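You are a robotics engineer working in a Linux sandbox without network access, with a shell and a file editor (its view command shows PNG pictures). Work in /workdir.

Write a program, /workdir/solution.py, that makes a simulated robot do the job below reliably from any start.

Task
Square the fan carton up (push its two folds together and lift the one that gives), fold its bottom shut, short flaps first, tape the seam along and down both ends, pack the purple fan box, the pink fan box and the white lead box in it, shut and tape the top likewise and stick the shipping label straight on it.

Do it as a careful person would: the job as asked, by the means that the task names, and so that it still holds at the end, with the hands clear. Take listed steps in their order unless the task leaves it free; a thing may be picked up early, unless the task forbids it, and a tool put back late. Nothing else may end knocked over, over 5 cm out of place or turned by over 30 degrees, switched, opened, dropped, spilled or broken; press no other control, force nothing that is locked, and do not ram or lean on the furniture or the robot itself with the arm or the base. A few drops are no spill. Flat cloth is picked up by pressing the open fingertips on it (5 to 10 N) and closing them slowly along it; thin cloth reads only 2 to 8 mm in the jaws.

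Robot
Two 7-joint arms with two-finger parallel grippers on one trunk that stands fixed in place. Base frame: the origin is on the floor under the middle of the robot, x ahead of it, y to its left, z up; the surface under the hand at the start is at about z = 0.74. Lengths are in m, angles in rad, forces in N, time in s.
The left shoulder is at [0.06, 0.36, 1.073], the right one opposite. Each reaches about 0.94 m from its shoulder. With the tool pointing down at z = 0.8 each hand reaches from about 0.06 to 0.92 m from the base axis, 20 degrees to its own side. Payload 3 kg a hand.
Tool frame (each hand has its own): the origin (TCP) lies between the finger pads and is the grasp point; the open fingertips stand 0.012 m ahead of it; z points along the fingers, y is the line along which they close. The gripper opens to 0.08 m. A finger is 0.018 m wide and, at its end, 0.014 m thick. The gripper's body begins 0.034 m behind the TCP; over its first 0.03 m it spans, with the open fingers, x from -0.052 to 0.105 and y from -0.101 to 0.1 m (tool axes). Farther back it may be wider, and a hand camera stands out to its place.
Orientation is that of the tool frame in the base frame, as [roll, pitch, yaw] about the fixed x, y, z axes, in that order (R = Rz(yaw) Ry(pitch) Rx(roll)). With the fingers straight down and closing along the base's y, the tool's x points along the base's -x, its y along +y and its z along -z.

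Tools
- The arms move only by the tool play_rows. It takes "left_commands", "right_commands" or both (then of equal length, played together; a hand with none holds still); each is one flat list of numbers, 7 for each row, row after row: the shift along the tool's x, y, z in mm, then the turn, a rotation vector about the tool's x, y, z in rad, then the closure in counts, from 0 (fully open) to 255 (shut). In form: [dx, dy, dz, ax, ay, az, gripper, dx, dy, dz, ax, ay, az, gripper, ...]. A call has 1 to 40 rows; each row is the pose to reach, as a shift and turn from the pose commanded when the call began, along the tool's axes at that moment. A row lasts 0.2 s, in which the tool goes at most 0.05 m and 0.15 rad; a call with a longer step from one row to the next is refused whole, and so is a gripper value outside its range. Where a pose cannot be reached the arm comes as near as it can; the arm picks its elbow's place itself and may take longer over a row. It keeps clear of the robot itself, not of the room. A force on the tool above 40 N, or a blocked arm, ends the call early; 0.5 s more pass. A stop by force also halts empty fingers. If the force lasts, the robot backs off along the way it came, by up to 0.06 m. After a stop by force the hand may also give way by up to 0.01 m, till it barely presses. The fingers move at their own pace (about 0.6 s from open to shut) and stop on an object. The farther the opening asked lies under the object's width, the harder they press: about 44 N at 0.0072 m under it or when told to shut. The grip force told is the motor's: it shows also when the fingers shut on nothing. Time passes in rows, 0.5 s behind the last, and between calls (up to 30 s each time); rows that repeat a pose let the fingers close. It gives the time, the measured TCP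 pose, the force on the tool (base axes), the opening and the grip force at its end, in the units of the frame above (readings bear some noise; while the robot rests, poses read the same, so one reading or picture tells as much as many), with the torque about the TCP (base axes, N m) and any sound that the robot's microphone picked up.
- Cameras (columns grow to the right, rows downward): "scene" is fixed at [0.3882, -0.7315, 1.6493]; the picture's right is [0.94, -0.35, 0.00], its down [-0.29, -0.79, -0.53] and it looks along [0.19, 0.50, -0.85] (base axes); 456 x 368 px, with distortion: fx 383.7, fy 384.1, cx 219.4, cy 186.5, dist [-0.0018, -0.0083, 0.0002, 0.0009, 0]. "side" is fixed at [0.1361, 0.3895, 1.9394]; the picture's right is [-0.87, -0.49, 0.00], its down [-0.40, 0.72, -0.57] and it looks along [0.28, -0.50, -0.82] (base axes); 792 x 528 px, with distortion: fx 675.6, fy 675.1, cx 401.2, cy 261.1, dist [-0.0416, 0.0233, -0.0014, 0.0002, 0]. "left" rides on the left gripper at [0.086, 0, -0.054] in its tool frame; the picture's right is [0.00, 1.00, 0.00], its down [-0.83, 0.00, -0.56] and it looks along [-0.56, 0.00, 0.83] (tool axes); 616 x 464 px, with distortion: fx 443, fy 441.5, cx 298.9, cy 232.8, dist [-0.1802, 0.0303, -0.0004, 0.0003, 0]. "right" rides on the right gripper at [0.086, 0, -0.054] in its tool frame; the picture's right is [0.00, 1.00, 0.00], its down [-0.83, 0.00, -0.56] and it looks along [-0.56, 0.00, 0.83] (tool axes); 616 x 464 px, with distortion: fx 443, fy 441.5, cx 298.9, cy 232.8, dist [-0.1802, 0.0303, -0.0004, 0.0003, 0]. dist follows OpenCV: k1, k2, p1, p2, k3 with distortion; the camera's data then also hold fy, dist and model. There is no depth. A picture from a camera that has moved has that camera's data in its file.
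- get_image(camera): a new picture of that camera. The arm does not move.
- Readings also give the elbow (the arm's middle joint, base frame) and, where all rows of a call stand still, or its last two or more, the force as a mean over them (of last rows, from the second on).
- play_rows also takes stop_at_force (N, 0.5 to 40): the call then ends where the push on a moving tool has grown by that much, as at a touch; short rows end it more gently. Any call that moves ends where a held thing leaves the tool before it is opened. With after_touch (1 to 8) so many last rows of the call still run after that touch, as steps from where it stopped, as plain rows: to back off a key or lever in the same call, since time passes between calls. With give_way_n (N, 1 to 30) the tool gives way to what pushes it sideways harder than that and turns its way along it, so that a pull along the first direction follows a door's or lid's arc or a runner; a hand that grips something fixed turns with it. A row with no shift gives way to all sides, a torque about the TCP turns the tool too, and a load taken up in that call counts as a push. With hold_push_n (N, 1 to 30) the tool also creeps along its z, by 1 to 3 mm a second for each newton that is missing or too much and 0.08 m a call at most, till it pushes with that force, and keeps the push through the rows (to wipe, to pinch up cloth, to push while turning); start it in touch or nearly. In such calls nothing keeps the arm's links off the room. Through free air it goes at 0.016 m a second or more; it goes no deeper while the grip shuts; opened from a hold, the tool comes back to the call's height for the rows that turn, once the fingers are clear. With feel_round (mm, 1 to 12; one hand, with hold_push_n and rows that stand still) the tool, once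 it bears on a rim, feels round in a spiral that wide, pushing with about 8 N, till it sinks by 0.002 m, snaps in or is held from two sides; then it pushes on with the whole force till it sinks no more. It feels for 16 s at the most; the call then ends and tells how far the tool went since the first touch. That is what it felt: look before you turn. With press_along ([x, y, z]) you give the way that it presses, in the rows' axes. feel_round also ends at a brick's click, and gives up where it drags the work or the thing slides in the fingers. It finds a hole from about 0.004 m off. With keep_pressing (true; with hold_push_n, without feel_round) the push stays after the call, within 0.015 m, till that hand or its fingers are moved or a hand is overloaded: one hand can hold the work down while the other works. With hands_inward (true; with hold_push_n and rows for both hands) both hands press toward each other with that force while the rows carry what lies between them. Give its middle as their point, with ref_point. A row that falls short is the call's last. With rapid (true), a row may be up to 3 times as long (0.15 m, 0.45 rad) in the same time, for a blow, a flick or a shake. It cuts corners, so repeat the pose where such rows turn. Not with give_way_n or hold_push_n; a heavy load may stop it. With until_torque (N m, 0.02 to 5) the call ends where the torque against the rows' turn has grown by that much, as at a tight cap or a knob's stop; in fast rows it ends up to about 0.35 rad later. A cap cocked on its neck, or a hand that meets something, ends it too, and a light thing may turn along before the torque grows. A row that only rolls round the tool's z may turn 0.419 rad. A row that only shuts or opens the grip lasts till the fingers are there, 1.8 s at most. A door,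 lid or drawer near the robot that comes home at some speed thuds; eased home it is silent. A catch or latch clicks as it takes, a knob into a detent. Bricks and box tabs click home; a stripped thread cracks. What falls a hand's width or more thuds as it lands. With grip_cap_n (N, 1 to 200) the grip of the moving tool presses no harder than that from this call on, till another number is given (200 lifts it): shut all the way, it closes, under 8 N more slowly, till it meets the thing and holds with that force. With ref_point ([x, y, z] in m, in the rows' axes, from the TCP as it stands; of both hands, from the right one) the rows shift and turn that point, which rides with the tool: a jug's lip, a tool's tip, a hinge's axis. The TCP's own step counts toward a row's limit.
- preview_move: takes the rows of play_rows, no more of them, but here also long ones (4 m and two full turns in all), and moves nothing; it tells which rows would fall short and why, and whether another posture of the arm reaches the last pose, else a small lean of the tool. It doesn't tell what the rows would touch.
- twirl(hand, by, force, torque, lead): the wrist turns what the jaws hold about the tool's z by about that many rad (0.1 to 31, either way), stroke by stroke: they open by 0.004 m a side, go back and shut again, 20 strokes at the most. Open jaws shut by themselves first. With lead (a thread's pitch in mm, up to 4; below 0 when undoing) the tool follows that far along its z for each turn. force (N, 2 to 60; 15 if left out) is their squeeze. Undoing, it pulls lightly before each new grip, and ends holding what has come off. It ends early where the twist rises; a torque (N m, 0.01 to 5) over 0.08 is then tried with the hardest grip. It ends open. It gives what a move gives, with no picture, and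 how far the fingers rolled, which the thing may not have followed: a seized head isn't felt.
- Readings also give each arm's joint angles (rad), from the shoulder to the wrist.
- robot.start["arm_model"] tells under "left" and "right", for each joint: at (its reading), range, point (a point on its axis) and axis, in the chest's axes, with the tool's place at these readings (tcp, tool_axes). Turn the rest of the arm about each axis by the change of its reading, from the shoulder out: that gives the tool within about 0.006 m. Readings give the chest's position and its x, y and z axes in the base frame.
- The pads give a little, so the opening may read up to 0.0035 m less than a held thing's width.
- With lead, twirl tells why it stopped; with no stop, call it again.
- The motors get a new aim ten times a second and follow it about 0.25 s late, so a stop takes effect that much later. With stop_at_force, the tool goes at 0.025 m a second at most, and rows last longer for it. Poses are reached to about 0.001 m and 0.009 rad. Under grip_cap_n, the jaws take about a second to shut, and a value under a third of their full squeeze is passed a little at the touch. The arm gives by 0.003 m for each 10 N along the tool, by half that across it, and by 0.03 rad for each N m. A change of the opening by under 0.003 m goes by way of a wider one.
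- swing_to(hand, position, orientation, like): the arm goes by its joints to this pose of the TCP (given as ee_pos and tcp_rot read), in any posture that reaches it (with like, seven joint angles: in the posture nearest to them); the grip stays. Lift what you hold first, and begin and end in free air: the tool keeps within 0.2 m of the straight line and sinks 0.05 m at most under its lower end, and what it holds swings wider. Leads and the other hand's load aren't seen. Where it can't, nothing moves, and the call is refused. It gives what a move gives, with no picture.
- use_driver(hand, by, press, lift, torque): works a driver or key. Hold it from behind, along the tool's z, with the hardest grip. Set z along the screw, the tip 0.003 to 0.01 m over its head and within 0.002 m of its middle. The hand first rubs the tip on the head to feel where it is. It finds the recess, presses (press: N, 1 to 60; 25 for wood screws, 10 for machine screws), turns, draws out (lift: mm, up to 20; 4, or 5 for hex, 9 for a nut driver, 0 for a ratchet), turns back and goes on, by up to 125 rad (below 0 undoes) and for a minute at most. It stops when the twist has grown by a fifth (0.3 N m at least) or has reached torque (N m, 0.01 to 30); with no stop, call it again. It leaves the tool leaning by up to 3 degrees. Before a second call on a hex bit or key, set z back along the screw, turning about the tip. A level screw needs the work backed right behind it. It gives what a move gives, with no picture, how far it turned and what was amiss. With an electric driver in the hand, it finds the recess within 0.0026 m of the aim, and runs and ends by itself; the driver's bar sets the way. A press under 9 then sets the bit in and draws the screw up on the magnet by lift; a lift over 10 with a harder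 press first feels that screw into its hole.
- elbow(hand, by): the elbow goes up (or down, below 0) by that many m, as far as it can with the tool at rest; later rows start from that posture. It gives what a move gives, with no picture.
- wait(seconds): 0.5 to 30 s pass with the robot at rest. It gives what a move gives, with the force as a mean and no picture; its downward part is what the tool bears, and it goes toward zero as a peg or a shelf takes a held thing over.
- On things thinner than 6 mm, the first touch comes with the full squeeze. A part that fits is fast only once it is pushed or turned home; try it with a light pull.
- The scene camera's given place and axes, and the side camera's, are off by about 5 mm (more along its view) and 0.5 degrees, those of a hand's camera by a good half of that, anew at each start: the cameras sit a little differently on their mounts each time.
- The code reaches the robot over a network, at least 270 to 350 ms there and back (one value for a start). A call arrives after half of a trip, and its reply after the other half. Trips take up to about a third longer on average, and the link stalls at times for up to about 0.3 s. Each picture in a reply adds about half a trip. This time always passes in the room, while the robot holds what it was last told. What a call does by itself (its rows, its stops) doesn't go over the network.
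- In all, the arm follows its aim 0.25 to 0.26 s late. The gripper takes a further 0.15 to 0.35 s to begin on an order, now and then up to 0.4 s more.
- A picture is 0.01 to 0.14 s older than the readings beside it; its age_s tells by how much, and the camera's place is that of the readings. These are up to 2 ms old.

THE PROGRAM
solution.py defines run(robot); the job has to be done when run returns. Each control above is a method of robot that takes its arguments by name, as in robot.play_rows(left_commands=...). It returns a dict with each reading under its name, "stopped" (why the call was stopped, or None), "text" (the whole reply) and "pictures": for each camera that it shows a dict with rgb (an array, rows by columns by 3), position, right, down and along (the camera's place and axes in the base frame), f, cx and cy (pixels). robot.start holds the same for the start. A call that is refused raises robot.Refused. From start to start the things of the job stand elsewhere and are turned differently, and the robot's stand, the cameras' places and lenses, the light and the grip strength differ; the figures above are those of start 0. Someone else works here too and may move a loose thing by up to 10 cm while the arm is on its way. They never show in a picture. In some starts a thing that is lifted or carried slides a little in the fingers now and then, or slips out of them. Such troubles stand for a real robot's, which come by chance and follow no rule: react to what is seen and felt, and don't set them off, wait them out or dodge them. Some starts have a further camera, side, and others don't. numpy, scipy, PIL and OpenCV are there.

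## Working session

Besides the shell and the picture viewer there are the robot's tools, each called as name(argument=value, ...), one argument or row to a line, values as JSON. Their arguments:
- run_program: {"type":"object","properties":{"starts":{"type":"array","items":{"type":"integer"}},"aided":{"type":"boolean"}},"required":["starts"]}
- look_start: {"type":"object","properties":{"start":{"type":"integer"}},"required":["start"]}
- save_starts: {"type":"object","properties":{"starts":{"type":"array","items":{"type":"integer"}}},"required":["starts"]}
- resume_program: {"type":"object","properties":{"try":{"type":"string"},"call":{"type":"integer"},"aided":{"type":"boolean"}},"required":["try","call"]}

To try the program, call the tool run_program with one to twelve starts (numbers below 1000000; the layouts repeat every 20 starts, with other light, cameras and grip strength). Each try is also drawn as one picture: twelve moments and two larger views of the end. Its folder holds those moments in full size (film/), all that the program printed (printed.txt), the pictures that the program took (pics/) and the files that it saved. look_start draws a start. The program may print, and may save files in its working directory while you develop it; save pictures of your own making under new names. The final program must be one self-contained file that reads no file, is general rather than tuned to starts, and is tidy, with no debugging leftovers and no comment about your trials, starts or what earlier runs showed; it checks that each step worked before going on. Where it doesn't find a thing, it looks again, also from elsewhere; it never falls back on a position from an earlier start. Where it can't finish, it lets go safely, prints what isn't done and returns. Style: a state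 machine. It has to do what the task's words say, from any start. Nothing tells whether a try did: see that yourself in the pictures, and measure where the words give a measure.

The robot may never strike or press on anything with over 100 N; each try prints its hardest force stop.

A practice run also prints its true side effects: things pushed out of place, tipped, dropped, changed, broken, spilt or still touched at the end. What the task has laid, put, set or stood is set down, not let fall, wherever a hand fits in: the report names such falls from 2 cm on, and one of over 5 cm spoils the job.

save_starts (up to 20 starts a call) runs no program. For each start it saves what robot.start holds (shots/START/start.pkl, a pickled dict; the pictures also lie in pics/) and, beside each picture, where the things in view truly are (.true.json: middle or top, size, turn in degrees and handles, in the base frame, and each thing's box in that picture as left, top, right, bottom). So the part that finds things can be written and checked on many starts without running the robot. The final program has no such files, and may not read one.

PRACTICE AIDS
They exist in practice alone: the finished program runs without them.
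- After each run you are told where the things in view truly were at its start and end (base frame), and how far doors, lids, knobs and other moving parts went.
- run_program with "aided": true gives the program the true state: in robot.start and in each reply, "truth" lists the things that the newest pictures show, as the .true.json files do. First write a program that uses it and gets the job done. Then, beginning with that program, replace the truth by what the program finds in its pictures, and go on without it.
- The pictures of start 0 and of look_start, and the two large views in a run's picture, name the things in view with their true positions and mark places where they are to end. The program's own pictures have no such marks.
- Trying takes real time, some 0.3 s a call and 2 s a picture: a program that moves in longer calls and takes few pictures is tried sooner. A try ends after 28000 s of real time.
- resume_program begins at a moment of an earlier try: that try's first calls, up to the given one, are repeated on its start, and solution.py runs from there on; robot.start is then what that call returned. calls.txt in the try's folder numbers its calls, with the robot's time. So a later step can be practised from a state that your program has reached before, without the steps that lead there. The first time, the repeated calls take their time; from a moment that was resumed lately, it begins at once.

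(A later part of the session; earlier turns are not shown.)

```bash
cd /workdir && cat eyes.py && cat fake.py && cat fakejob.py
```

```text
# For each thing: the middle of the search, from the table's edge; and how far that reaches and sweeps.
WHERE_TO_LOOK = {'flat': ((0.18, -0.28, -90), (0.15, 0.3), 40), 'gun': ((0.25, -0.58, 0), (0.2, 0.3), 60),
                 'label': ((0.32, 0.08, 180), (0.15, 0.3), 60), **dict.fromkeys(BOXES, ((0.18, 0.12, 180), (0.2, 0.4), 90))}


class Eyes:
    """Finds things with the hands' cameras, and remembers where they were last seen."""

    def __init__(self, robot, hands):
        self.robot, self.hands = robot, hands
        self.grey, self.places, self.edge, self.latest = {}, {}, None, []
        self.mounts = {hand: Mount() for hand in HANDS}

    def shoot(self, *hands):
        pictures = []
        for hand in hands:
            data = self.robot.get_image(camera=hand)['pictures'][hand]
            if hand not in self.grey:
                self.grey[hand] = table_tone(data['rgb'])
            picture = Picture(data, self.mounts[hand], self.grey[hand], self.hands.gap(hand))
            if len(picture.mount.views) < 7:
                picture.mount.learn(picture)
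            pictures.append(picture)
        self.latest = pictures
        return pictures

    def look(self, **poses):
        self.hands.prepare(**{hand: [p] for hand, p in poses.items()})
        return self.shoot(*poses)

    def lookout(self, hand, target, side, height, tilt):
        """A pose for looking at a point from about this bearing, drawn in towards the shoulder as far as need be."""
        offset = heading(side) * height * np.tan(np.radians(tilt))
        reach = (target + offset - self.hands.arms[hand].shoulder) * [1, 1, 0]
        offset -= reach * max(0, 1 - 0.46 / norm(reach))
        return watching(target, unit(offset), height, np.degrees(np.arctan2(norm(offset), height)))

    def spot(self, name, pictures, guess, reach, sweep, least=0.62):
        """Tells whether the pictures show the thing round the guess, and notes its place."""
        place, sureness = SHAPES[name].find(pictures, guess, reach, sweep)
        if sureness > max(least, 0.78 * (name == 'white')):
            self.places[name] = place
            return True
        return False

    def survey(self):
        """Find the table's edge and everything that the job needs."""
        self.places.clear()
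        for ahead, aside in ((0.53, 0), (0.64, 0.07), (0.46, -0.07)):
            pictures = self.look(left=watching(np.array([ahead, aside + 0.14, TABLE]), -X, 0.72, 10),
                                 right=watching(np.array([ahead, aside - 0.42, TABLE]), -X, 0.72, 10))
            self.look(left=watching(np.array([ahead + 0.03, 0.10, TABLE]), heading(100), 0.55, 22),
                      right=watching(np.array([ahead + 0.05, -0.32, TABLE]), heading(265), 0.55, 20))
            self.edge = self.edge or table_edge(pictures)
            for name, ((x, y, direction), reach, sweep) in WHERE_TO_LOOK.items():
                if self.edge and name not in self.places:
                    self.spot(name, pictures, (self.edge + x, y, direction), reach, sweep)
            if len(self.places) == len(WHERE_TO_LOOK):
                return
        raise Trouble('not found: %s' % ', '.join(set(WHERE_TO_LOOK) - set(self.places)))

    def search(self, hand, last, *names):
        """Look round a place for any of these things, from one side after another. Tells which was found."""
        for side in (180, 130, 230):
            pictures = self.look(**{hand: self.lookout(hand, lying(last)[:3, 3], side, 0.62, 14)})
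            for name in names:
                if self.spot(name, pictures, last, 0.28, 180 if name == 'gun' else 90):
                    return name
        raise Trouble('not found: %s' % names[0])

    def gun_attitude(self):
        """Find the gun, and tell how it lies. Unless it is upright, only the roll tells its handle's ends apart."""
        def tape(place, start, end):
            return self.latest[0].share('tape', placed(np.linspace(start, end, 24) + X * HANDLE_TO_ROLL, lying(place)))

        if self.search('right', self.places['gun'], 'gun', 'handle') == 'gun':
            return 'upright'
        ends = self.places['handle'], self.places['handle'] + Z * 180
        self.places['handle'] = max(ends, key=lambda end: tape(end, (0, -0.085, 0.05), (0, 0.03, 0.05)))
        return 'on edge' if tape(self.places['handle'], (-0.03, 0, 0.07), (0.03, 0, 0.07)) > 0.4 else 'overturned'

    def unmoved(self, name, pictures):
        last = self.places[name]
        place, seen = SHAPES[name].fit(pictures, last, (0.012, 0.008, 0.005))
        return seen > 0.45 and alike(place, last, 0.008, 3)

    def views(self, carton, height, hands=HANDS):
        """Sets of pictures of the standing carton, each from other sides."""
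        for turn, up in ((0, height), (20, 0.52), (-20, 0.52)):
            sides = {'left': 125 + turn, 'right': 265 + turn}
            yield self.look(**{hand: self.lookout(hand, carton.point(0, 0, 0), sides[hand], up, 29) for hand in hands})

    def carton(self, guess, *states):
        """The standing carton, measured near where it should be, and which of these states its flaps are in; or None."""
        for pictures in self.views(guess, 0.42 if states == (SHUT,) else 0.48):
            fits = [(*Shape.carton(guess.rim, flaps is SHUT).find(pictures, [*guess.place, *flaps], 0.12, 30), flaps) for flaps in states]
            place, sureness, flaps = max(fits, key=lambda fit: fit[1])
            if sureness > 0.62:
                return Carton(*place[:4], guess.rim), flaps
        return None, None

    def seam(self, guess):
        """The carton, measured by its seam, while the left hand holds it shut."""
        for pictures in self.views(guess, 0.42, ['right']):
            place, sureness = Shape.carton(guess.rim, True).find(pictures, guess.place, 0.05, 15)
            found = sureness > 0.5 and seam_of(pictures[0], Carton(*place, guess.rim))
            if found:
                return found
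        raise Trouble('the flaps are not shut')

    def handle_widths(self):
        """How wide the gun's handle looks in the right hand, at a few places along it."""
        picture, = self.shoot('right')
        grid = np.dstack(np.broadcast_arrays(np.linspace(0.058, 0.075, 9)[:, None], np.arange(-0.018, 0.018, 0.0001), -0.015))
        return (picture.sample(picture.likeness('red'), placed(grid, self.hands.measured('right'))) > 0.5).sum(1)

    def taped(self, carton):
        """Tells whether tape runs along the seam in the latest pictures, and down both ends."""
        seam = carton.point(np.linspace(-0.115, 0.115, 24)[:, None], 0, LID)
        found = [np.any([picture.tape_on(seam, carton.side) for picture in self.latest], axis=0)]
        self.hands.park('left')
        for sign, beyond, height in ((1, 0.12, 0.5), (-1, 0.075, 0.38)):
            wall = carton.point(sign * OUTER_LENGTH, 0, LID - np.linspace(0.010, 0.034, 7)[:, None])
            offset, height = sign * carton.end * beyond + carton.side * 0.14, TABLE + height - wall[3, 2]
            view = watching(wall[3], unit(offset), height, np.degrees(np.arctan2(norm(offset), height)))
            picture, = self.look(right=turned(view, Y, 12 * sign, placed(LENS, view)))
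            found.append(picture.tape_on(wall, carton.side))
        return min(map(np.mean, found)) > 0.8

    def inside(self, carton, name, end):
        """Tells whether the latest pictures show this box in the carton, at its far end (-1), middle (0) or near end (1)."""
        length, width, height = BOXES[name]
        top = [carton.point(end * (LENGTH - width) / 2 + along * width, across * length, height - WALL)
               for along in np.linspace(-0.4, 0.4, 9) for across in np.linspace(-0.45, 0.45, 19)]
        return min(picture.share('card', top) for picture in self.latest) < 0.75

    def label_on(self, carton, across):
        """How far askew the label is on the shut carton in the latest pictures; or None if it is not there."""
        height = carton.rim + LID
        shape = Shape.rigid('white', block(LABEL_LENGTH, LABEL_WIDTH, height + 0.0001, height))
        place, sureness = shape.find(self.latest, (*carton.point(0, across, 0)[:2], carton.direction), 0.05, 30)
        return place[2] - carton.direction if sureness > 0.62 else None
"""offline kinematic check:  python3 fake.py [layouts]"""
import pickle,sys,json,os,warnings; warnings.simplefilter('ignore')
for f in ('core.py','things.py','sight.py','eyes.py','job.py','layouts.py'): exec(open('/workdir/'+f).read())
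np.set_printoptions(precision=2,suppress=True,linewidth=170)
def off_segment(point, start, end):
    """Distance of a point from each of many line segments."""
    run = end - start
    share = np.clip(((point - start) * run).sum(-1) / (run * run).sum(-1), 0, 1)
    return norm(start + share[..., None] * run - point, axis=-1)


def boxpts(x,y,z,n=(2,5,3)): return np.array([[a,b,c] for a in np.linspace(*x,n[0]) for b in np.linspace(*y,n[1]) for c in np.linspace(*z,n[2])])/1000
HANDP=np.vstack([boxpts((-20,20),(-102,102),(-35,-100),(2,9,3)),boxpts((-52,-28),(-15,15),(-44,-85),(2,2,2)),np.array([[x,y,z] for x,z in((93,-48),(110,-70),(93,-84),(76,-62),(55,-80)) for y in(-13,13)])/1000])
GUNP=np.array([[-107+55*cos(a),60+55*sin(a),z] for a in range(0,360,30) for z in(-27,27)]+[[13*cos(a),13*sin(a),z] for a in range(0,360,90) for z in(-27,27)]+[[-297,33,0],[-240,33,0]])/1000
def spheres(arm,q,gap,gun):
    p,R,P,A=arm.chain(q[None]); p,R,P,A=p[0],R[0],P[0],A[0]
    f=np.array([[x,s*(gap/2+t),z] for x in(-.009,.009) for s in(-1,1) for t,z in((.014,.012),(.026,-.025))])
    H=np.vstack([HANDP,f]+([(inv(GUN_GRIP)@np.c_[GUNP,np.ones(len(GUNP))].T).T[:,:3]] if gun else []))@R.T+p
    d=A[4]*np.sign(A[4]@(P[3]-P[4]))
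    m=np.sign(-P[0][1]); y=A[5]*m
    S=[(P[0]+A[1]*s,.072) for s in(-.07,.07)]+[(P[0]-Z*s,.065) for s in(.1,.2)]+[(P[0]+(P[2]-P[0])*s,.06) for s in(.5,.75,1)]+[(P[3]+A[3]*s,.058) for s in(-.055,.055)]
    S+=[(P[4]+d*s+y*o,r) for s,o,r in((.38,0,.06),(.3,0,.06),(.23,0,.06),(.19,.04,.045),(.14,.07,.035),(.07,.085,.035),(0,.08,.042))]+[(P[4],.053)]
    S+=[(p-R[:,2]*s,r) for s,r in((.14,.046),(.2,.05),(.245,.045))]+[(p+R@[.045,.045,-.128],.03)]
    L=[x for x,_ in S]; r=[x for _,x in S]
    return np.vstack([L,H]),np.r_[r,np.zeros(len(H))],len(L)
NM='sh sh col col up up up el el f38 f30 f23 f19 f14 f7 f0 wr l7 l7 l7 knob h'.split()
def boxdist(P,c,yaw,size):
    d=np.abs((P-c)@axes(Z,heading(yaw)))-np.array(size)/2
    return norm(np.maximum(d,0),axis=1)+np.minimum(d.max(1),0)
class Fake:
    class Refused(Exception): pass
    def __init__(s,n):
        s.start=pickle.load(open('/workdir/shots/%d/start.pkl'%n,'rb')); s.T=T=layout(n); s.arms={h:Arm(s.start,h) for h in HANDS}
        s.q={h:np.array(s.start[h+'_joint angles']) for h in HANDS}; s.gap={h:.08 for h in HANDS}; s.cmd={h:s.fk(h) for h in HANDS}
        s.obs={k:(np.array(t['centre']),t['yaw'],t['size']) for k,t in T.items() if isinstance(t,dict) and 'size' in t and 'centre' in t and k not in('fan carton','leaflet','shipping label') and t['size'][2]<0.2}
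        e=T['edge']; s.obs['table']=(np.array([e+.4,0,.715]),0,(.8,2,.05)); s.obs['wall']=(np.array([.5,T['red tape gun']['centre'][1]-.27-.5,1]),0,(3,1,3))
        s.obs['leaflet']=None
        s.gun=False; s.reset(); s.time=0; s.job=None; s.skip=set()
    def reset(s): s.w={}
    def note(s,k,v,what):
        if v<s.w.get(k,(9,))[0]:
            f=sys._getframe(1)
            while f and not isinstance(f.f_locals.get('self'),(Job,Eyes)): f=f.f_back
            s.w[k]=(v,what+('@%s%d'%(f.f_code.co_name[:3],f.f_lineno) if f else ''))
    def fk(s,h): p,R,_,_=s.arms[h].chain(s.q[h][None]); return pose(p[0],R[0])
    def check(s,hands,tag=''):
        S={h:spheres(s.arms[h],s.q[h],s.gap[h],s.gun and h=='right') for h in HANDS}
        for h in hands:
            a=s.arms[h]; m=np.minimum(s.q[h]-a.low,a.high-s.q[h]); s.note(h[0]+'J',m.min(),'j%d'%(m.argmin()+1)+tag)
            P,r,nl=S[h]; P,r,nl=P[4:],r[4:],nl-4
            for k,o in s.obs.items():
                if k in s.skip or (k=='red tape gun' and s.gun): continue
                d=(off_segment(P*[1,0,1],np.array([s.T['leaf'],0,.74]),np.array([s.T['leaf']+.097,0,1.005])) if o is None else boxdist(P,*o))-r
                if k=='red tape gun':
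                    Q=(P-o[0])@axes(Z,heading(o[1]))-[.035,.009,0]
                    d=np.minimum(np.maximum(norm(Q[:,:2],axis=1)-.055,Q[:,2]-.027),np.minimum(boxdist(Q,np.array([-.125,-.027,0]),0,(.131,.022,.03)),boxdist(Q,np.array([.06,-.052,0]),0,(.12,.044,.056))))-r
                if k=='table': d=d[:nl+len(HANDP)]
                i=d.argmin(); s.note(h[0]+'C',d[i],k.split()[0]+(':link%d'%i if i<nl else ':h%d'%(i-nl))+tag)
            c=getattr(s.job,'carton',None)
            if c is not None:
                top=c.rim+(FLAP if getattr(s,'open',True) else .01); n=len(P) if tag or getattr(s,'transit',0) else nl-4
                d=boxdist(P[:n],c.middle+Z*top/2,c.direction,(.247,.207,top))-r[:n]; s.note(h[0]+'C',d.min(),'carton:%d'%d.argmin()+tag)
        if s.gun:
            a=s.arms['right']; _,_,P,A=a.chain(s.q['right'][None]); tip=(s.fk('right')@[.115,0,0,1])[:3]
            s.note('rC',min(off_segment(tip,a.shoulder,a.shoulder-Z*.33),off_segment(tip,a.shoulder,P[0,2]),off_segment(tip,a.shoulder-.085*A[0,1],a.shoulder+.085*A[0,1]))-.085,'handle'+tag)
            B=a.balls(P,A)[0][8:13]; s.note('rC',(norm(B[:,:3]-tip,axis=1)-B[:,3]).min()-.015,'handle/fore'+tag)
        nl=S['left'][2]
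        for h,o in (HANDS,HANDS[::-1]):
            P,r,_=S[h]; d=norm(P[:,None]-S[o][0][:nl],axis=2)-r[:,None]-S[o][1][:nl]; i,j=np.unravel_index(d.argmin(),d.shape); s.note('AA',d.min(),'%s:%s/%s'%(h[0],NM[min(i,21)],NM[j])+tag)
            T=s.fk(o); Q=(P-T[:3,3])@T[:3,:3]
            for nm,c,z in (('body',(0,0,-.0675),(.04,.204,.065)),('back',(-.04,0,-.065),(.024,.03,.041)),('cam',(.093,0,-.066),(.034,.026,.036)),('fing',(0,0,-.012),(.018,s.gap[o]+.04,.047))):
                d=boxdist(Q,np.array(c),0,z)-r; s.note('HH',d.min(),'%s%d/%s'%(h[0],d.argmin(),nm)+tag)
    def reply(s,stopped=None,text=''):
        r={'stopped':stopped,'text':text,'t':s.time}
        for h in HANDS:
            T=s.cmd[h]; r.update({h+'_ee_pos':T[:3,3],h+'_tcp_rot':Rotation.from_matrix(T[:3,:3]).as_euler('xyz'),h+'_force':[0,0,0],h+'_moment':[0,0,0],h+'_finger_gap':s.gap[h],h+'_joint angles':s.q[h]})
        return r
    def play_rows(s,stop_at_force=None,**kw):
        rows={h:np.reshape(kw[h+'_commands'],(-1,7)) for h in HANDS if h+'_commands' in kw}; base=dict(s.cmd); n=len(next(iter(rows.values())))
        if stop_at_force: n=(n+1)//2
        for k in range(n):
            for h,R in rows.items():
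                s.cmd[h]=base[h]@pose(R[k,:3]/1000,Rotation.from_rotvec(R[k,3:6]).as_matrix()); s.gap[h]=.08*(1-R[k,6]/255)
                q,e,_,_=s.arms[h].solve(s.q[h][None],s.cmd[h],4); s.q[h]=q[0]; s.note(h[0]+'E',-e[0],str(s.cmd[h][:3,3]))
            if k%2==0 or k==n-1: s.check(rows)
        s.time+=n*.2+.9
        if os.environ.get('Q') in rows: print('        q',s.q[os.environ['Q']],s.cmd[os.environ['Q']][:3,3])
        return s.reply(*(('touch','as much as was asked') if stop_at_force else ()))
    def wait(s,seconds): s.time+=seconds; return s.reply()
    def swing_to(s,hand,position,orientation,like):
        q0=s.q[hand]; s.cmd[hand]=pose(position,Rotation.from_euler('xyz',orientation).as_matrix())
        for t in np.linspace(0,1,9): s.q[hand]=q0+(np.array(like)-q0)*t; s.check([hand],'~')
        if os.environ.get('V'): print('      swing',hand,np.array(like))
        s.time+=4; return s.reply()
    def report(s):
        o=[]
        for k,lim in(('lE',-.002),('rE',-.002),('lJ',.08),('rJ',.08),('lC',.008),('rC',.008),('AA',.022),('HH',.01),('CC',.01)):
            if k in s.w and s.w[k][0]<lim: o.append('%s %.3f %s'%(k,*s.w[k]))
        s.reset(); return '; '.join(o)
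def layout(n):
    T=things(n); x=json.load(open('/workdir/extra.json')).get(str(n),{}) if os.path.exists('/workdir/extra.json') else {}
    for k,v in x.items(): T.setdefault(k,v)
    if 'fan carton' not in T: T['fan carton']=dict(centre=[.55,-.25,.742],yaw=-90)
    c=np.array(T['fan carton']['centre']); u=heading(T['fan carton']['yaw'])
    if 'red tape gun' not in T: T['red tape gun']=dict(centre=list(c+u*.43+Z*.027),yaw=0,size=[.31,.128,.058])
    if 'label feeder' not in T: L=T['shipping label']; T['label feeder']=dict(centre=list(np.array(L['centre'])+.026*heading(L['yaw']+90)-Z*.038),yaw=L['yaw'],size=[.12,.118,.075])
    if 'edge' not in T: T['edge']=T['red scrap tray']['centre'][0]-.29 if 'red scrap tray' in T else T['leaflet']['centre'][0]-.527 if 'leaflet' in T else T['label feeder']['centre'][0]-.34
    T['leaf']=T['leaflet']['centre'][0]-.097 if 'leaflet' in T else T['edge']+.42
    return T
exec(open('/workdir/fakejob.py').read())
def require(*a): pass
NAMES=dict(purple='purple fan box',pink='pink fan box',white='white lead box',label='shipping label')
def truth_place(T,name):
    if name=='gun': g=T['red tape gun']; return np.array([*(np.array(g['centre'])+.035*heading(g['yaw'])+.009*heading(g['yaw']+90))[:2],g['yaw']])
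    if name=='flat': c=T['fan carton']; return np.array([*(np.array(c['centre'])+.1*heading(c['yaw']))[:2],c['yaw']])
    t=T[NAMES[name]]; return np.array([*t['centre'][:2],180+wrap(t['yaw']+90-180,180)])
Eyes.shoot=lambda s,*h:[None]
def _spot(s,name,*a):
    if sys._getframe(1).f_code.co_name=='check_standing': return False
    if name not in s.places: s.places[name]=truth_place(s.robot.T,name)
    return True
Eyes.spot=_spot; Eyes.unmoved=lambda *a:True
Eyes.handle_widths=lambda s:np.ones(3); Eyes.inside=lambda *a:True; Eyes.label_on=lambda *a:0; Job.rips=lambda s:9
class _P: tape_on=lambda s,p,q:np.ones(len(p),bool)
def _shoot(s,*h): s.latest=[_P()]; return s.latest
Eyes.shoot=_shoot
Shape.find=lambda s,p,g,*a:(np.array(g)*([1,1,1,1]+[0]*(len(g)-4)),1)
seam_of=lambda p,c:c
_prep=Hands.prepare
def prep(s,*a,**k):
    r=s.robot; r.transit=1
    if 'clear_of' in k: r.open=False
    try: _prep(s,*a,**k)
    finally: r.transit=0
    if os.environ.get('V'): print('   ',sys._getframe(1).f_code.co_name,list(k),r.report())
Hands.prepare=prep
Hands.bear=lambda s,*a,**k:0.0
def _feel(s,along,up,lean): s.hands.move(right=s.gun_pose(along,up,lean)); return np.sign(along)*(OUTER_LENGTH+ROLLER)
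Job.feel_wall=_feel
_take,_put=Job.take_gun,Job.put_gun
def take(s): r=s.hands.robot; r.skip={'red tape gun'}; _take(s); r.gun=True; r.skip=set()
def put(s,place):
    r=s.hands.robot; r.skip={'red tape gun'}; _put(s,place); r.gun=False; r.skip=set(); r.obs['red tape gun']=(np.array([*place[:2],.769])-.035*heading(place[2])-.009*heading(place[2]+90),*r.obs['red tape gun'][1:])
Job.take_gun,Job.put_gun=take,put
if os.environ.get('P'):
    _plan=Hands.plan
    def plan(s,*a,**k):
        r=_plan(s,*a,**k); f=sys._getframe(1)
        while not isinstance(f.f_locals.get('self'),Job): f=f.f_back
        print('      plan',f.f_code.co_name,f.f_lineno,{h:(v[1],round(v[2],2)) for h,v in r.items()}); return r
    Hands.plan=plan
def swept(f):
    def g(s,goal,*a):
        if s.carton.rim==goal.rim:
            o=s.footprints(); d=min(s.carton.towards(goal,t).room(o) for t in np.linspace(0,1,15)); s.hands.robot.note('CC',d,'sweep')
        return f(s,goal,*a)
    return g
Job.carry_carton=swept(Job.carry_carton); Job.carry_clamped=swept(Job.carry_clamped)
def one(n):
    global table_edge
    r=Fake(n); j=r.job=Job(r); table_edge=lambda p:r.T['edge']-.006; out='%2d'%n; st=j.survey; info=''; r.open=True
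    if os.environ.get('TOP'):
        j.survey(); r.reset(); j.to_pack=[]; j.to_do=j.to_do[-2:]; [r.obs.pop(NAMES[b]) for b in BOXES]; j.carton=j.station(RIM_UPRIGHT); j.find_carton(j.carton); st=j.square; r.reset()
    if os.environ.get('FLIP'):
        j.survey(); j.carton=j.station(RIM_UPRIGHT); j.hands.park('left'); r.reset(); r.open=False; r.skip={'red tape gun'}; o=out
        for dx,dy,da in((0,0,0),(-.04,-.06,-15)):
            j.eyes.places['handle']=j.gun_home+(dx-.13,dy,da)
            try: j.topple_gun(); j.flip_gun()
            except Trouble as e: o+=' TROUBLE %s'%e
            o+=' | '+r.report()
        return o
    while st:
        ph=st.__name__; r.skip=set()
        if ph=='pack': ph=j.to_pack[0]; r.obs.pop(NAMES[ph]); r.open=True
        if ph=='label': r.skip={'label feeder'}
        if ph=='stand_up': r.job=None
        try: st=st()
        except Trouble as e: out+='\n     %s TROUBLE %s'%(ph,e); break
        r.job=j
        p='%.2f,%.2f,%d'%tuple(j.carton.place[:3]) if j.carton else ''
        if ph=='start_tape': info+=' L%d'%j.end_lean; continue_=0
        if p not in info[-32:]: info+=' %s:%s'%(ph[:3],p)
        w=r.report()
        if w: out+='\n     %s: %s'%(ph,w)
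        if ph==os.environ.get('END') or (os.environ.get('TOP') and ph=='stand_up' and 0): break
    return out[:2]+info+' t=%.0f'%r.time+out[2:]
if __name__=='__main__':
    from multiprocessing import Pool
    if len(sys.argv)==2: print(one(int(sys.argv[1]))); sys.exit()
    with Pool(2) as p:
        for o in p.imap(one,[int(a) for a in sys.argv[1:]] or range(20)): print(o)
```

```bash
cd /workdir && cat sight.py; cat trace.py; cat pic.py; ls runs | tail -30
```

```text
# ---------------------------------------------------------------------------
# Seeing. A thing is a few convex parts of one paint; it is found by fitting their outline to pictures.
# ---------------------------------------------------------------------------

LENS = np.array([0.086, 0, -0.054])     # a hand's camera, in the tool's frame
LENS_TILT = 34.2                        # between the fingers and its axis
FREE_TILT = 28                          # between the fingers and the middle of its free view
# Red over green and blue over green, as logarithms and against the table's; and how far they may be off.
PAINTS = {'card': (0.34, -0.46, 0.29), 'tape': (0.46, -0.66, 0.19), 'red': (1.0, -0.08, 0.42),
          'purple': (0.13, 0.26, 0.13), 'pink': (0.32, 0.09, 0.14), 'white': (0.05, -0.02, 0.14), 'table': (0, 0, 0.1)}


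def watching(target, side, height, tilt):
    """The pose from which a hand's camera looks at a point, from `height` above it and `tilt` towards `side`."""
    return pose(target + (Z + side * np.tan(np.radians(tilt))) * height, leaning(side, tilt - FREE_TILT, side), LENS)


def tones(rgb):
    red, green, blue = cv2.split(np.log(cv2.GaussianBlur(rgb.astype(np.float32), (0, 0), 0.9) + 4))
    return np.dstack([red - green, blue - green, green])


def table_tone(rgb):
    """The commonest greyish tone of a picture."""
    tone = tones(rgb).reshape(-1, 3)
    middle = np.array([-0.03, -0.04, np.median(tone[:, 2])])
    for spread in (0.25, 0.12, 0.06):
        near = (norm(tone[:, :2] - middle[:2], axis=1) < spread) & (abs(tone[:, 2] - middle[2]) < 0.5)
        middle = np.median(tone[near], axis=0)
    return middle


class Picture:
    def __init__(self, data, mount, grey, gap):
        self.told = pose(data['position'], np.column_stack([data['right'], data['down'], data['along']]))
        self.mount = mount
        self.focus, self.centre = np.array([data['f'], data['fy']]), np.array([data['cx'], data['cy']])
        self.lens = data['dist']
        self.tone = (tones(data['rgb']) - grey).astype(np.float32)
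        self.free = np.ones(self.tone.shape[:2], np.float32)
        tool = pose(self.eye, rotation(self.turn[:, 0], LENS_TILT) @ axes(self.turn[:, 2], -self.turn[:, 1]), LENS)
        for side in (-1, 1):
            finger = [(x, side * (gap / 2 + y), z) for x in (-0.012, 0.012)
                      for y, z in ((-0.002, TIP + 0.002), (0.016, TIP + 0.002), (0.028, -0.02), (0.028, -0.034), (-0.002, -0.034))]
            cv2.fillConvexPoly(self.free, cv2.convexHull(self.project(placed(finger, tool)).astype(np.int32)), 0)
        self.plain = cv2.cvtColor(data['rgb'], cv2.COLOR_RGB2GRAY)

    @property
    def eye(self):
        return (self.told @ self.mount.correction)[:3, 3]

    @property
    def turn(self):
        return (self.told @ self.mount.correction)[:3, :3]

    def landmarks(self):
        """The rays to the picture's telling spots, in the camera's axes, and what each spot looks like."""
        spots, looks = cv2.SIFT_create(1500, contrastThreshold=0.02).detectAndCompute(self.plain, self.free.astype(np.uint8))
        if len(spots) < 2:
            return np.empty((0, 3)), np.empty((0, 128), np.float32)
        bent = (np.array([[spot.pt] for spot in spots]) - 0.25 - self.centre) / self.focus
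        straight = cv2.undistortPoints(bent, np.eye(3), np.array(self.lens))[:, 0]
        return np.column_stack([straight, np.ones(len(spots))]), looks

    def project(self, points):
        x, y, z = np.moveaxis((points - self.eye) @ self.turn, -1, 0)
        x, y = x / np.maximum(z, 0.005), y / np.maximum(z, 0.005)
        k1, k2, p1, p2, k3 = self.lens
        r = np.minimum(x * x + y * y, 2)
        swell = 1 + r * (k1 + r * (k2 + r * k3))
        bent = [x * swell + 2 * p1 * x * y + p2 * (r + 2 * x * x), y * swell + p1 * (r + 2 * y * y) + 2 * p2 * x * y]
        return np.stack(bent, axis=-1) * self.focus + self.centre

    def cast(self, points, height):
        """Where the rays through these points meet a level plane."""
        return self.eye + (points - self.eye) * (height - self.eye[2]) / (points[:, 2:] - self.eye[2])

    def likeness(self, paint):
        """For each pixel, from 0 to 1, how like the paint it is; NaN where the fingers are."""
        red, blue, spread = PAINTS[paint]
        if paint == 'pink':     # it fades where the light glares on it
            red = red * np.clip(1.13 - self.tone[..., 2] / 0.6, 0.2, 1)
        alike = 1 / (1 + (np.hypot(self.tone[..., 0] - red, self.tone[..., 1] - blue) / spread) ** 6)
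        if paint == 'white':
            alike *= np.clip((self.tone[..., 2] - 0.07) / 0.25, 0, 1)
        if paint == 'table':
            alike *= self.tone[..., 2] > -0.6
        return np.where(self.free > 0, alike, np.nan).astype(np.float32)

    def sample(self, image, points):
        pixels = self.project(points).astype(np.float32)
        return cv2.remap(image, pixels[..., 0], pixels[..., 1], cv2.INTER_LINEAR, borderValue=np.nan)

    def share(self, paint, points):
        """How much of these points shows the paint."""
        seen = self.sample(self.likeness(paint), np.array([points]))
        return np.nan_to_num(seen).sum() / max(np.isfinite(seen).sum(), 0.3 * len(points))

    def tape_on(self, points, side):
        """For each of these points on card, whether its tone differs from that of the card to both sides of it."""
        tone = self.sample(np.where(self.free[..., None] > 0, self.tone, np.nan),
                           points[:, None] + side * np.array([[-0.05], [-0.044], [0.044], [0.05], [-0.012], [-0.004], [0.004], [0.012]]))
        return norm((tone[:, 4:] - tone[:, :4]).mean(1) * [1, 1, 0.5], axis=1) > 0.05

    def plan_view(self, paint, height, low, high, step):
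        """The likeness on a level rectangle, with x along the rows; and the points of it."""
        xs, ys = np.meshgrid(np.arange(low[0], high[0], step), np.arange(low[1], high[1], step), indexing='ij')
        grid = np.dstack([xs, ys, np.full_like(xs, height)])
        return self.sample(self.likeness(paint), grid), grid

    def outline(self, parts):
        """Points along the outline of these parts, as weights of all their corners, and a step outward from each."""
        corners, weights, onward, owners, rings = np.vstack(parts), [], [], [], []
        one, first = np.eye(len(corners)), 0
        for k, part in enumerate(parts):
            shadow = self.cast(part, TABLE)[:, :2].astype(np.float32)
            ring = cv2.convexHull(shadow, returnPoints=False)[:, 0]
            rings.append(shadow[ring])
            for a, b in zip(first + ring, first + np.roll(ring, -1)):
                count = int(norm(corners[a] - corners[b]) / 0.005) + 1
                weights += [one[a] + (one[b] - one[a]) * (i + 0.5) / count for i in range(count)]
                onward += [corners[b] - corners[a]] * count
                owners += [k] * count
            first += len(part)
        points = np.array(weights) @ corners
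        outward = np.cross(points - self.eye, onward)
        outward /= norm(outward, axis=1, keepdims=True) + 1e-12
        beyond = self.cast(points + outward * 0.004, TABLE)
        bare = [all(cv2.pointPolygonTest(ring, (x, y), False) < 0 for ring in rings) for x, y, _ in beyond]
        return np.array(weights)[bare], outward[bare]


class Mount:
    """How a hand's camera really sits: so that the rays to a spot from two of its pictures meet."""

    def __init__(self):
        self.views, self.sightings = [], []
        self.correction = np.eye(4)

    def learn(self, picture):
        rays, looks = picture.landmarks()
        for camera, old_rays, old_looks in self.views:
            if len(rays) and len(old_rays) and norm((camera - picture.told)[:3, 3]) > 0.05:
                self.sightings += [(camera, old_rays[best.trainIdx], picture.told, rays[best.queryIdx])
                                   for best, second in cv2.BFMatcher().knnMatch(looks, old_looks, k=2)
                                   if best.distance < 0.75 * second.distance]
        self.views.append((picture.told, rays, looks))
        if len(self.sightings) < 60:
            return
        first, first_ray, second, second_ray = map(np.array, zip(*self.sightings))

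        def correction(errors):
            return pose(errors[:3] * 0.003, Rotation.from_rotvec(errors[3:] * 0.005).as_matrix())

        def misses(errors):
            a, b = first @ correction(errors), second @ correction(errors)
            u, v = (a[:, :3, :3] @ first_ray[..., None])[..., 0], (b[:, :3, :3] @ second_ray[..., None])[..., 0]
            across_u, across_v = np.cross(u, (b - a)[:, :3, 3]), np.cross(v, (b - a)[:, :3, 3])
            return picture.focus[0] * (across_u * v).sum(1) / np.sqrt((across_u ** 2 + across_v ** 2).sum(1))

        errors, missed = np.zeros(6), misses(np.zeros(6))
        slopes = np.array([misses(nudge) - missed for nudge in np.eye(6)]).T
        for pixels in np.geomspace(8, 0.8, 20):
            trust = 1 / (1 + ((missed + slopes @ errors) / pixels) ** 2) ** 2
            errors = -np.linalg.solve(slopes.T * trust @ slopes + pixels ** 2 * np.eye(6), slopes.T * trust @ missed)
        self.correction = correction(errors)


class Shape:
    """`parts(place)` gives the corners of each convex part; `units` are small steps of each number of a place."""

    def __init__(self, paint, parts, units=(0.001, 0.001, 0.5)):
        self.paint, self.parts, self.units = paint, parts, np.array(units)

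    @classmethod
    def rigid(cls, paint, *parts):
        return cls(paint, lambda place: [placed(part, lying(place)) for part in parts])

    @classmethod
    def carton(cls, rim, shut):
        """Its place is x, y, direction and corner, and then how far each flap leans in, unless they are shut."""
        def parts(place):
            carton = Carton(*place[:4], rim)
            return [carton.walls()] + ([] if shut else carton.flaps(place[4:]))
        return cls('card', parts, (0.001, 0.001, 0.5, 0.5) + (() if shut else (0.5,) * 4))

    def candidates(self, picture, guess, reach, sweep, count):
        """The places within `reach` and `sweep` of the guess where the picture has most of this shape, and how much."""
        top = np.vstack(self.parts(guess))[:, 2].max()
        size = norm(picture.cast(np.vstack(self.parts(guess)), top)[:, :2] - guess[:2], axis=1).max()
        step = max(0.004, size / 40)
        half = int(size / step) + 6
        view, grid = picture.plan_view(self.paint, top, guess[:2] - reach - half * step, guess[:2] + reach + half * step, step)
        without_print = binary_fill_holes(cv2.morphologyEx(np.nan_to_num(view), cv2.MORPH_CLOSE, np.ones((3, 3))) > 0.5)
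        seen = np.isfinite(view).astype(np.float32)
        view = seen * (without_print - np.float32(0.4))

        def mean_under(mask):
            total, share = (cv2.matchTemplate(image, mask / mask.sum(), cv2.TM_CCORR) for image in (view, seen))
            return total / np.maximum(share, 0.5)

        found = []
        for turn in np.arange(-sweep, sweep + 1, 5):
            place = np.array([*guess[:2], guess[2] + turn, *guess[3:]])
            body = np.zeros((2 * half + 1,) * 2, np.float32)
            for part in self.parts(place):
                shadow = (picture.cast(part, top)[:, :2] - guess[:2])[:, ::-1] / step + half
                cv2.fillConvexPoly(body, cv2.convexHull(shadow.round().astype(np.int32)), 1)
            match = mean_under(body) - mean_under(cv2.dilate(body, np.ones((7, 7))) - body)
            for i, j in np.argwhere((match == cv2.dilate(match, np.ones((9, 9)))) & (match > 0.3)):
                found.append((np.array([*grid[i + half, j + half, :2], *place[2:]]), match[i, j]))
        best = []
        for place, match in sorted(found, key=lambda entry: -entry[1]):
            if len(best) < count and all(norm((place - other)[:3] / [0.02, 0.02, 15]) > 1 for other, _ in best):
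                best.append((place, match))
        return best

    def fit(self, pictures, place, reaches=(0.024, 0.014, 0.008, 0.005, 0.004, 0.004)):
        """The place near this one that fits the pictures best, and the share of the outline that is then seen."""
        place = np.array(place, float)
        likenesses = [picture.likeness(self.paint) for picture in pictures]
        for reach in reaches:
            parts = self.parts(place)
            corners = np.vstack(parts)
            nudged = np.array([np.vstack(self.parts(place + nudge)) - corners for nudge in np.diag(self.units)])
            slopes, misses, strengths = [], [], []
            for picture, likeness in zip(pictures, likenesses):
                weights, outward = picture.outline(parts)
                points = weights @ corners
                step = norm(points - picture.eye, axis=1).mean() / picture.focus[0] / 2     # half a pixel
                offsets = np.arange(-int(reach / step) - 4, int(reach / step) + 5) * step
                across = picture.sample(likeness, points[:, None] + outward[:, None] * offsets[:, None])
                seen = np.isfinite(across[:, len(offsets) // 2])
                offsets = offsets[4:-4]
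                drop = np.clip(np.nan_to_num(across[:, :-8] - across[:, 8:]), 0, 1) ** 2
                best = (drop * np.exp(-(offsets / reach) ** 2)).argmax(1)
                drop *= abs(np.arange(len(offsets)) - best[:, None]) <= 4
                misses.append((drop @ offsets / (drop.sum(1) + 1e-9))[seen])
                strengths.append(np.clip(drop.max(1) * 4, 0, 1)[seen])
                slopes.append(((weights @ nudged) * outward).sum(2).T[seen])
            slopes, misses, strengths = np.vstack(slopes), np.hstack(misses), np.hstack(strengths)
            change = np.zeros(len(place))
            for _ in range(5):
                trust = strengths / (1 + ((misses - slopes @ change) / (reach / 2)) ** 2) ** 2
                change = np.linalg.solve(slopes.T * trust @ slopes + 1e-7 * np.eye(len(place)), slopes.T * trust @ misses)
            place += change * self.units
        return place, (strengths * (abs(misses - slopes @ change) < 0.003)).sum() / max(len(misses), 25)

    def find(self, pictures, guess, reach, sweep, count=3):
        """The best place round the guess, and how sure it is, from 0 to 1."""
        best = (None, 0)
        for picture in pictures:
            for place, match in self.candidates(picture, np.array(guess, float), np.array(reach), sweep, count):
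                place, seen = self.fit([picture], place)
                best = max(best, (place, np.sqrt(seen * match)), key=lambda entry: entry[1])
        return best if best[0] is None else (self.fit(pictures, best[0], (0.008, 0.005, 0.005))[0], best[1])


SHAPES = {'flat': Shape.rigid('card', block(2 * FLAT_HALF - 0.008, 0.301, 0.009, 0.003), block(2 * FLAT_HALF, WALL, 0.009, 0.003)),
          'gun': Shape.rigid('red', HANDLE, disc(0.036, 0.053)),
          'handle': Shape.rigid('red', BARE_HANDLE),
          'label': Shape.rigid('white', block(LABEL_LENGTH, LABEL_WIDTH, FEEDER_HEIGHT, FEEDER_HEIGHT - 0.0001)),
          'purple': Shape.rigid('purple', block(*BOXES['purple'])),
          'pink': Shape.rigid('pink', block(*BOXES['pink'])),
          'white': Shape.rigid('white', block(*BOXES['white'], BOXES['white'][2] - 0.0001))}


def table_edge(pictures):
    """The x at which the table's top begins."""
    views = [picture.plan_view('table', TABLE, (0.1, -0.6), (0.8, 0.5), 0.004) for picture in pictures]
    rows = np.hstack([view for view, _ in views])
    is_table = np.nansum(rows, axis=1) > 0.25 * np.isfinite(rows).sum(1) + 1
    begins = np.flatnonzero(np.convolve(is_table, np.ones(8), 'valid') == 8)
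    return views[0][1][begins[0], 0, 0] if len(begins) and begins[0] else None


def seam_of(picture, carton):
    """The shut carton, moved onto the dark line between its long flaps; or None if there is no such line."""
    alongs, step = np.linspace(-0.11, 0.11, 45), 0.0005
    acrosses = np.arange(-70, 71) * step
    brightness = np.where(picture.free > 0, picture.tone[..., 2], np.nan).astype(np.float32)
    view = picture.sample(brightness, carton.point(alongs[:, None, None], acrosses[:, None], LID))
    groove = np.clip(np.nan_to_num(np.minimum(view[:, :-16], view[:, 16:]) - view[:, 8:-8]), 0, 0.5)
    lines = [(offset, slope) for offset in range(-36, 37) for slope in range(-24, 25)]
    depths = np.array([groove[range(45), np.round(62 + offset + slope * alongs / 0.11).astype(int)].mean() for offset, slope in lines])
    if depths.max() < 0.06:
        return None
    offset, slope = np.array(lines)[depths > 0.9 * depths.max()].mean(0) * step
    x, y, _ = carton.point(0, offset, 0)
    return Carton(x, y, carton.direction + np.degrees(slope / 0.11), carton.corner, carton.rim)


def handle_pivot(widths_before, widths_now):
    """By how much the gun's handle has tipped up towards the camera, which makes it look wider."""
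    return np.degrees(0.66 * (1 - np.percentile(widths_before / np.maximum(widths_now, 1), 70)))
"""trace.py RUN [from to] [q]"""
import sys,glob,pickle,re,numpy as np
def load(run):
    d=glob.glob('/workdir/runs/%s*'%run)[0]; f=open(d+'/log.pkl','rb'); out=[]
    while True:
        try: n,kw,r=pickle.load(f)
        except EOFError: return d,out
        out.append((n,kw,pickle.loads(r)))
if __name__=='__main__':
    d,L=load(sys.argv[1]); src=open(d+'/solution.py').read().split('\n'); a=[int(x) for x in sys.argv[2:] if x.lstrip('-').isdigit()]; a=(a+[0,10**6][len(a):]); T={}; last=''
    if a[0]<0: a[0]+=len(L)
    for i,(n,kw,r) in enumerate(L):
        if isinstance(r,dict):
            for t in r.get('truth',[]): T[t['name']]=t
        if not a[0]<=i<=a[1] or n=='start': continue
        w=kw.get('where',[]); line=src[w[0][1]-1].strip().replace('hands.','').replace('self.','')[:34] if w else ''
        if isinstance(r,str): print(i,n,line,'REFUSED',r); continue
        if n=='get_image':
            if 'p' in sys.argv[2:]: print(i,'pic',kw['camera'])
            continue
        o='%d %s%s|'%(i,'' if n=='play_rows' else n[:5]+' ',line)
        for h in('left','right'):
            if h+'_commands' in kw or kw.get('hand')==h or np.linalg.norm(r[h+'_force'])>2.5:
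                o+=' %s F%s g%.0f'%(h[0].upper(),','.join('%.0f'%x for x in r[h+'_force']),r[h+'_finger_gap']*1000)
                if 'x' in sys.argv[2:]: o+=' '+','.join('%.0f'%(x*1000) for x in r[h+'_ee_pos'])
                if 'q' in sys.argv[2:]: o+=' q'+','.join('%.1f'%x for x in r[h+'_joint angles'])
                if 'm' in sys.argv[2:]: o+=' M'+','.join('%.2f'%x for x in r[h+'_moment'])
        s=' '.join(''.join(w[0] for w in k.split()[2:])+'=%.0f'%t['now'] for k,t in sorted(T.items()) if abs(t.get('now',0))>2.5 and 'back wall' not in k and 'right wall' not in k)
        if 'fan carton' in T: c=T['fan carton']; s+=' c%s/%d/%d'%(','.join('%.0f'%(x*1000) for x in c['centre']),c['yaw'],c['tilt'])
        if s!=last: o+=' | '+s; last=s
        ex=[l for l in r['text'].split('\n') if not l.startswith(('t:','left_','right_','chest','left joints','right joints','stops so far','head'))]
        print(o,' '.join('TOUCH' if 'as much as was asked' in l else '!!'+l[:170] for l in ex))
"""pic.py cols width RUN:call,call ... : the logged pictures of these calls -> v/m.jpg"""
import sys,cv2,numpy as np
from trace import load
cols,w=int(sys.argv[1]),int(sys.argv[2]); ims=[]
for a in sys.argv[3:]:
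    run,ns=a.split(':'); d,L=load(run)
    for k in map(int,ns.split(',')):
        n,kw,r=L[k]; im=r['pictures'][kw['camera']]['rgb'][...,::-1]
        im=cv2.resize(im,(w,im.shape[0]*w//im.shape[1]),interpolation=cv2.INTER_AREA); cv2.putText(im,'%s:%d'%(run[-2:],k),(3,14),0,0.5,(0,255,255),1); ims.append(im)
while len(ims)%cols: ims.append(np.zeros_like(ims[0]))
cv2.imwrite('/workdir/v/m.jpg',np.vstack([np.hstack(ims[i:i+cols]) for i in range(0,len(ims),cols)]),[1,92])
049_start38
049_start39
049_start45
049_start61
049_start64
049_start77
050_start27
050_start29
050_start31
050_start35
050_start37
050_start38
050_start41
050_start44
050_start47
050_start54
050_start58
050_start6
051_start100
051_start102
051_start103
051_start105
051_start106
051_start108
051_start109
051_start112
051_start113
051_start114
051_start115
051_start119
```

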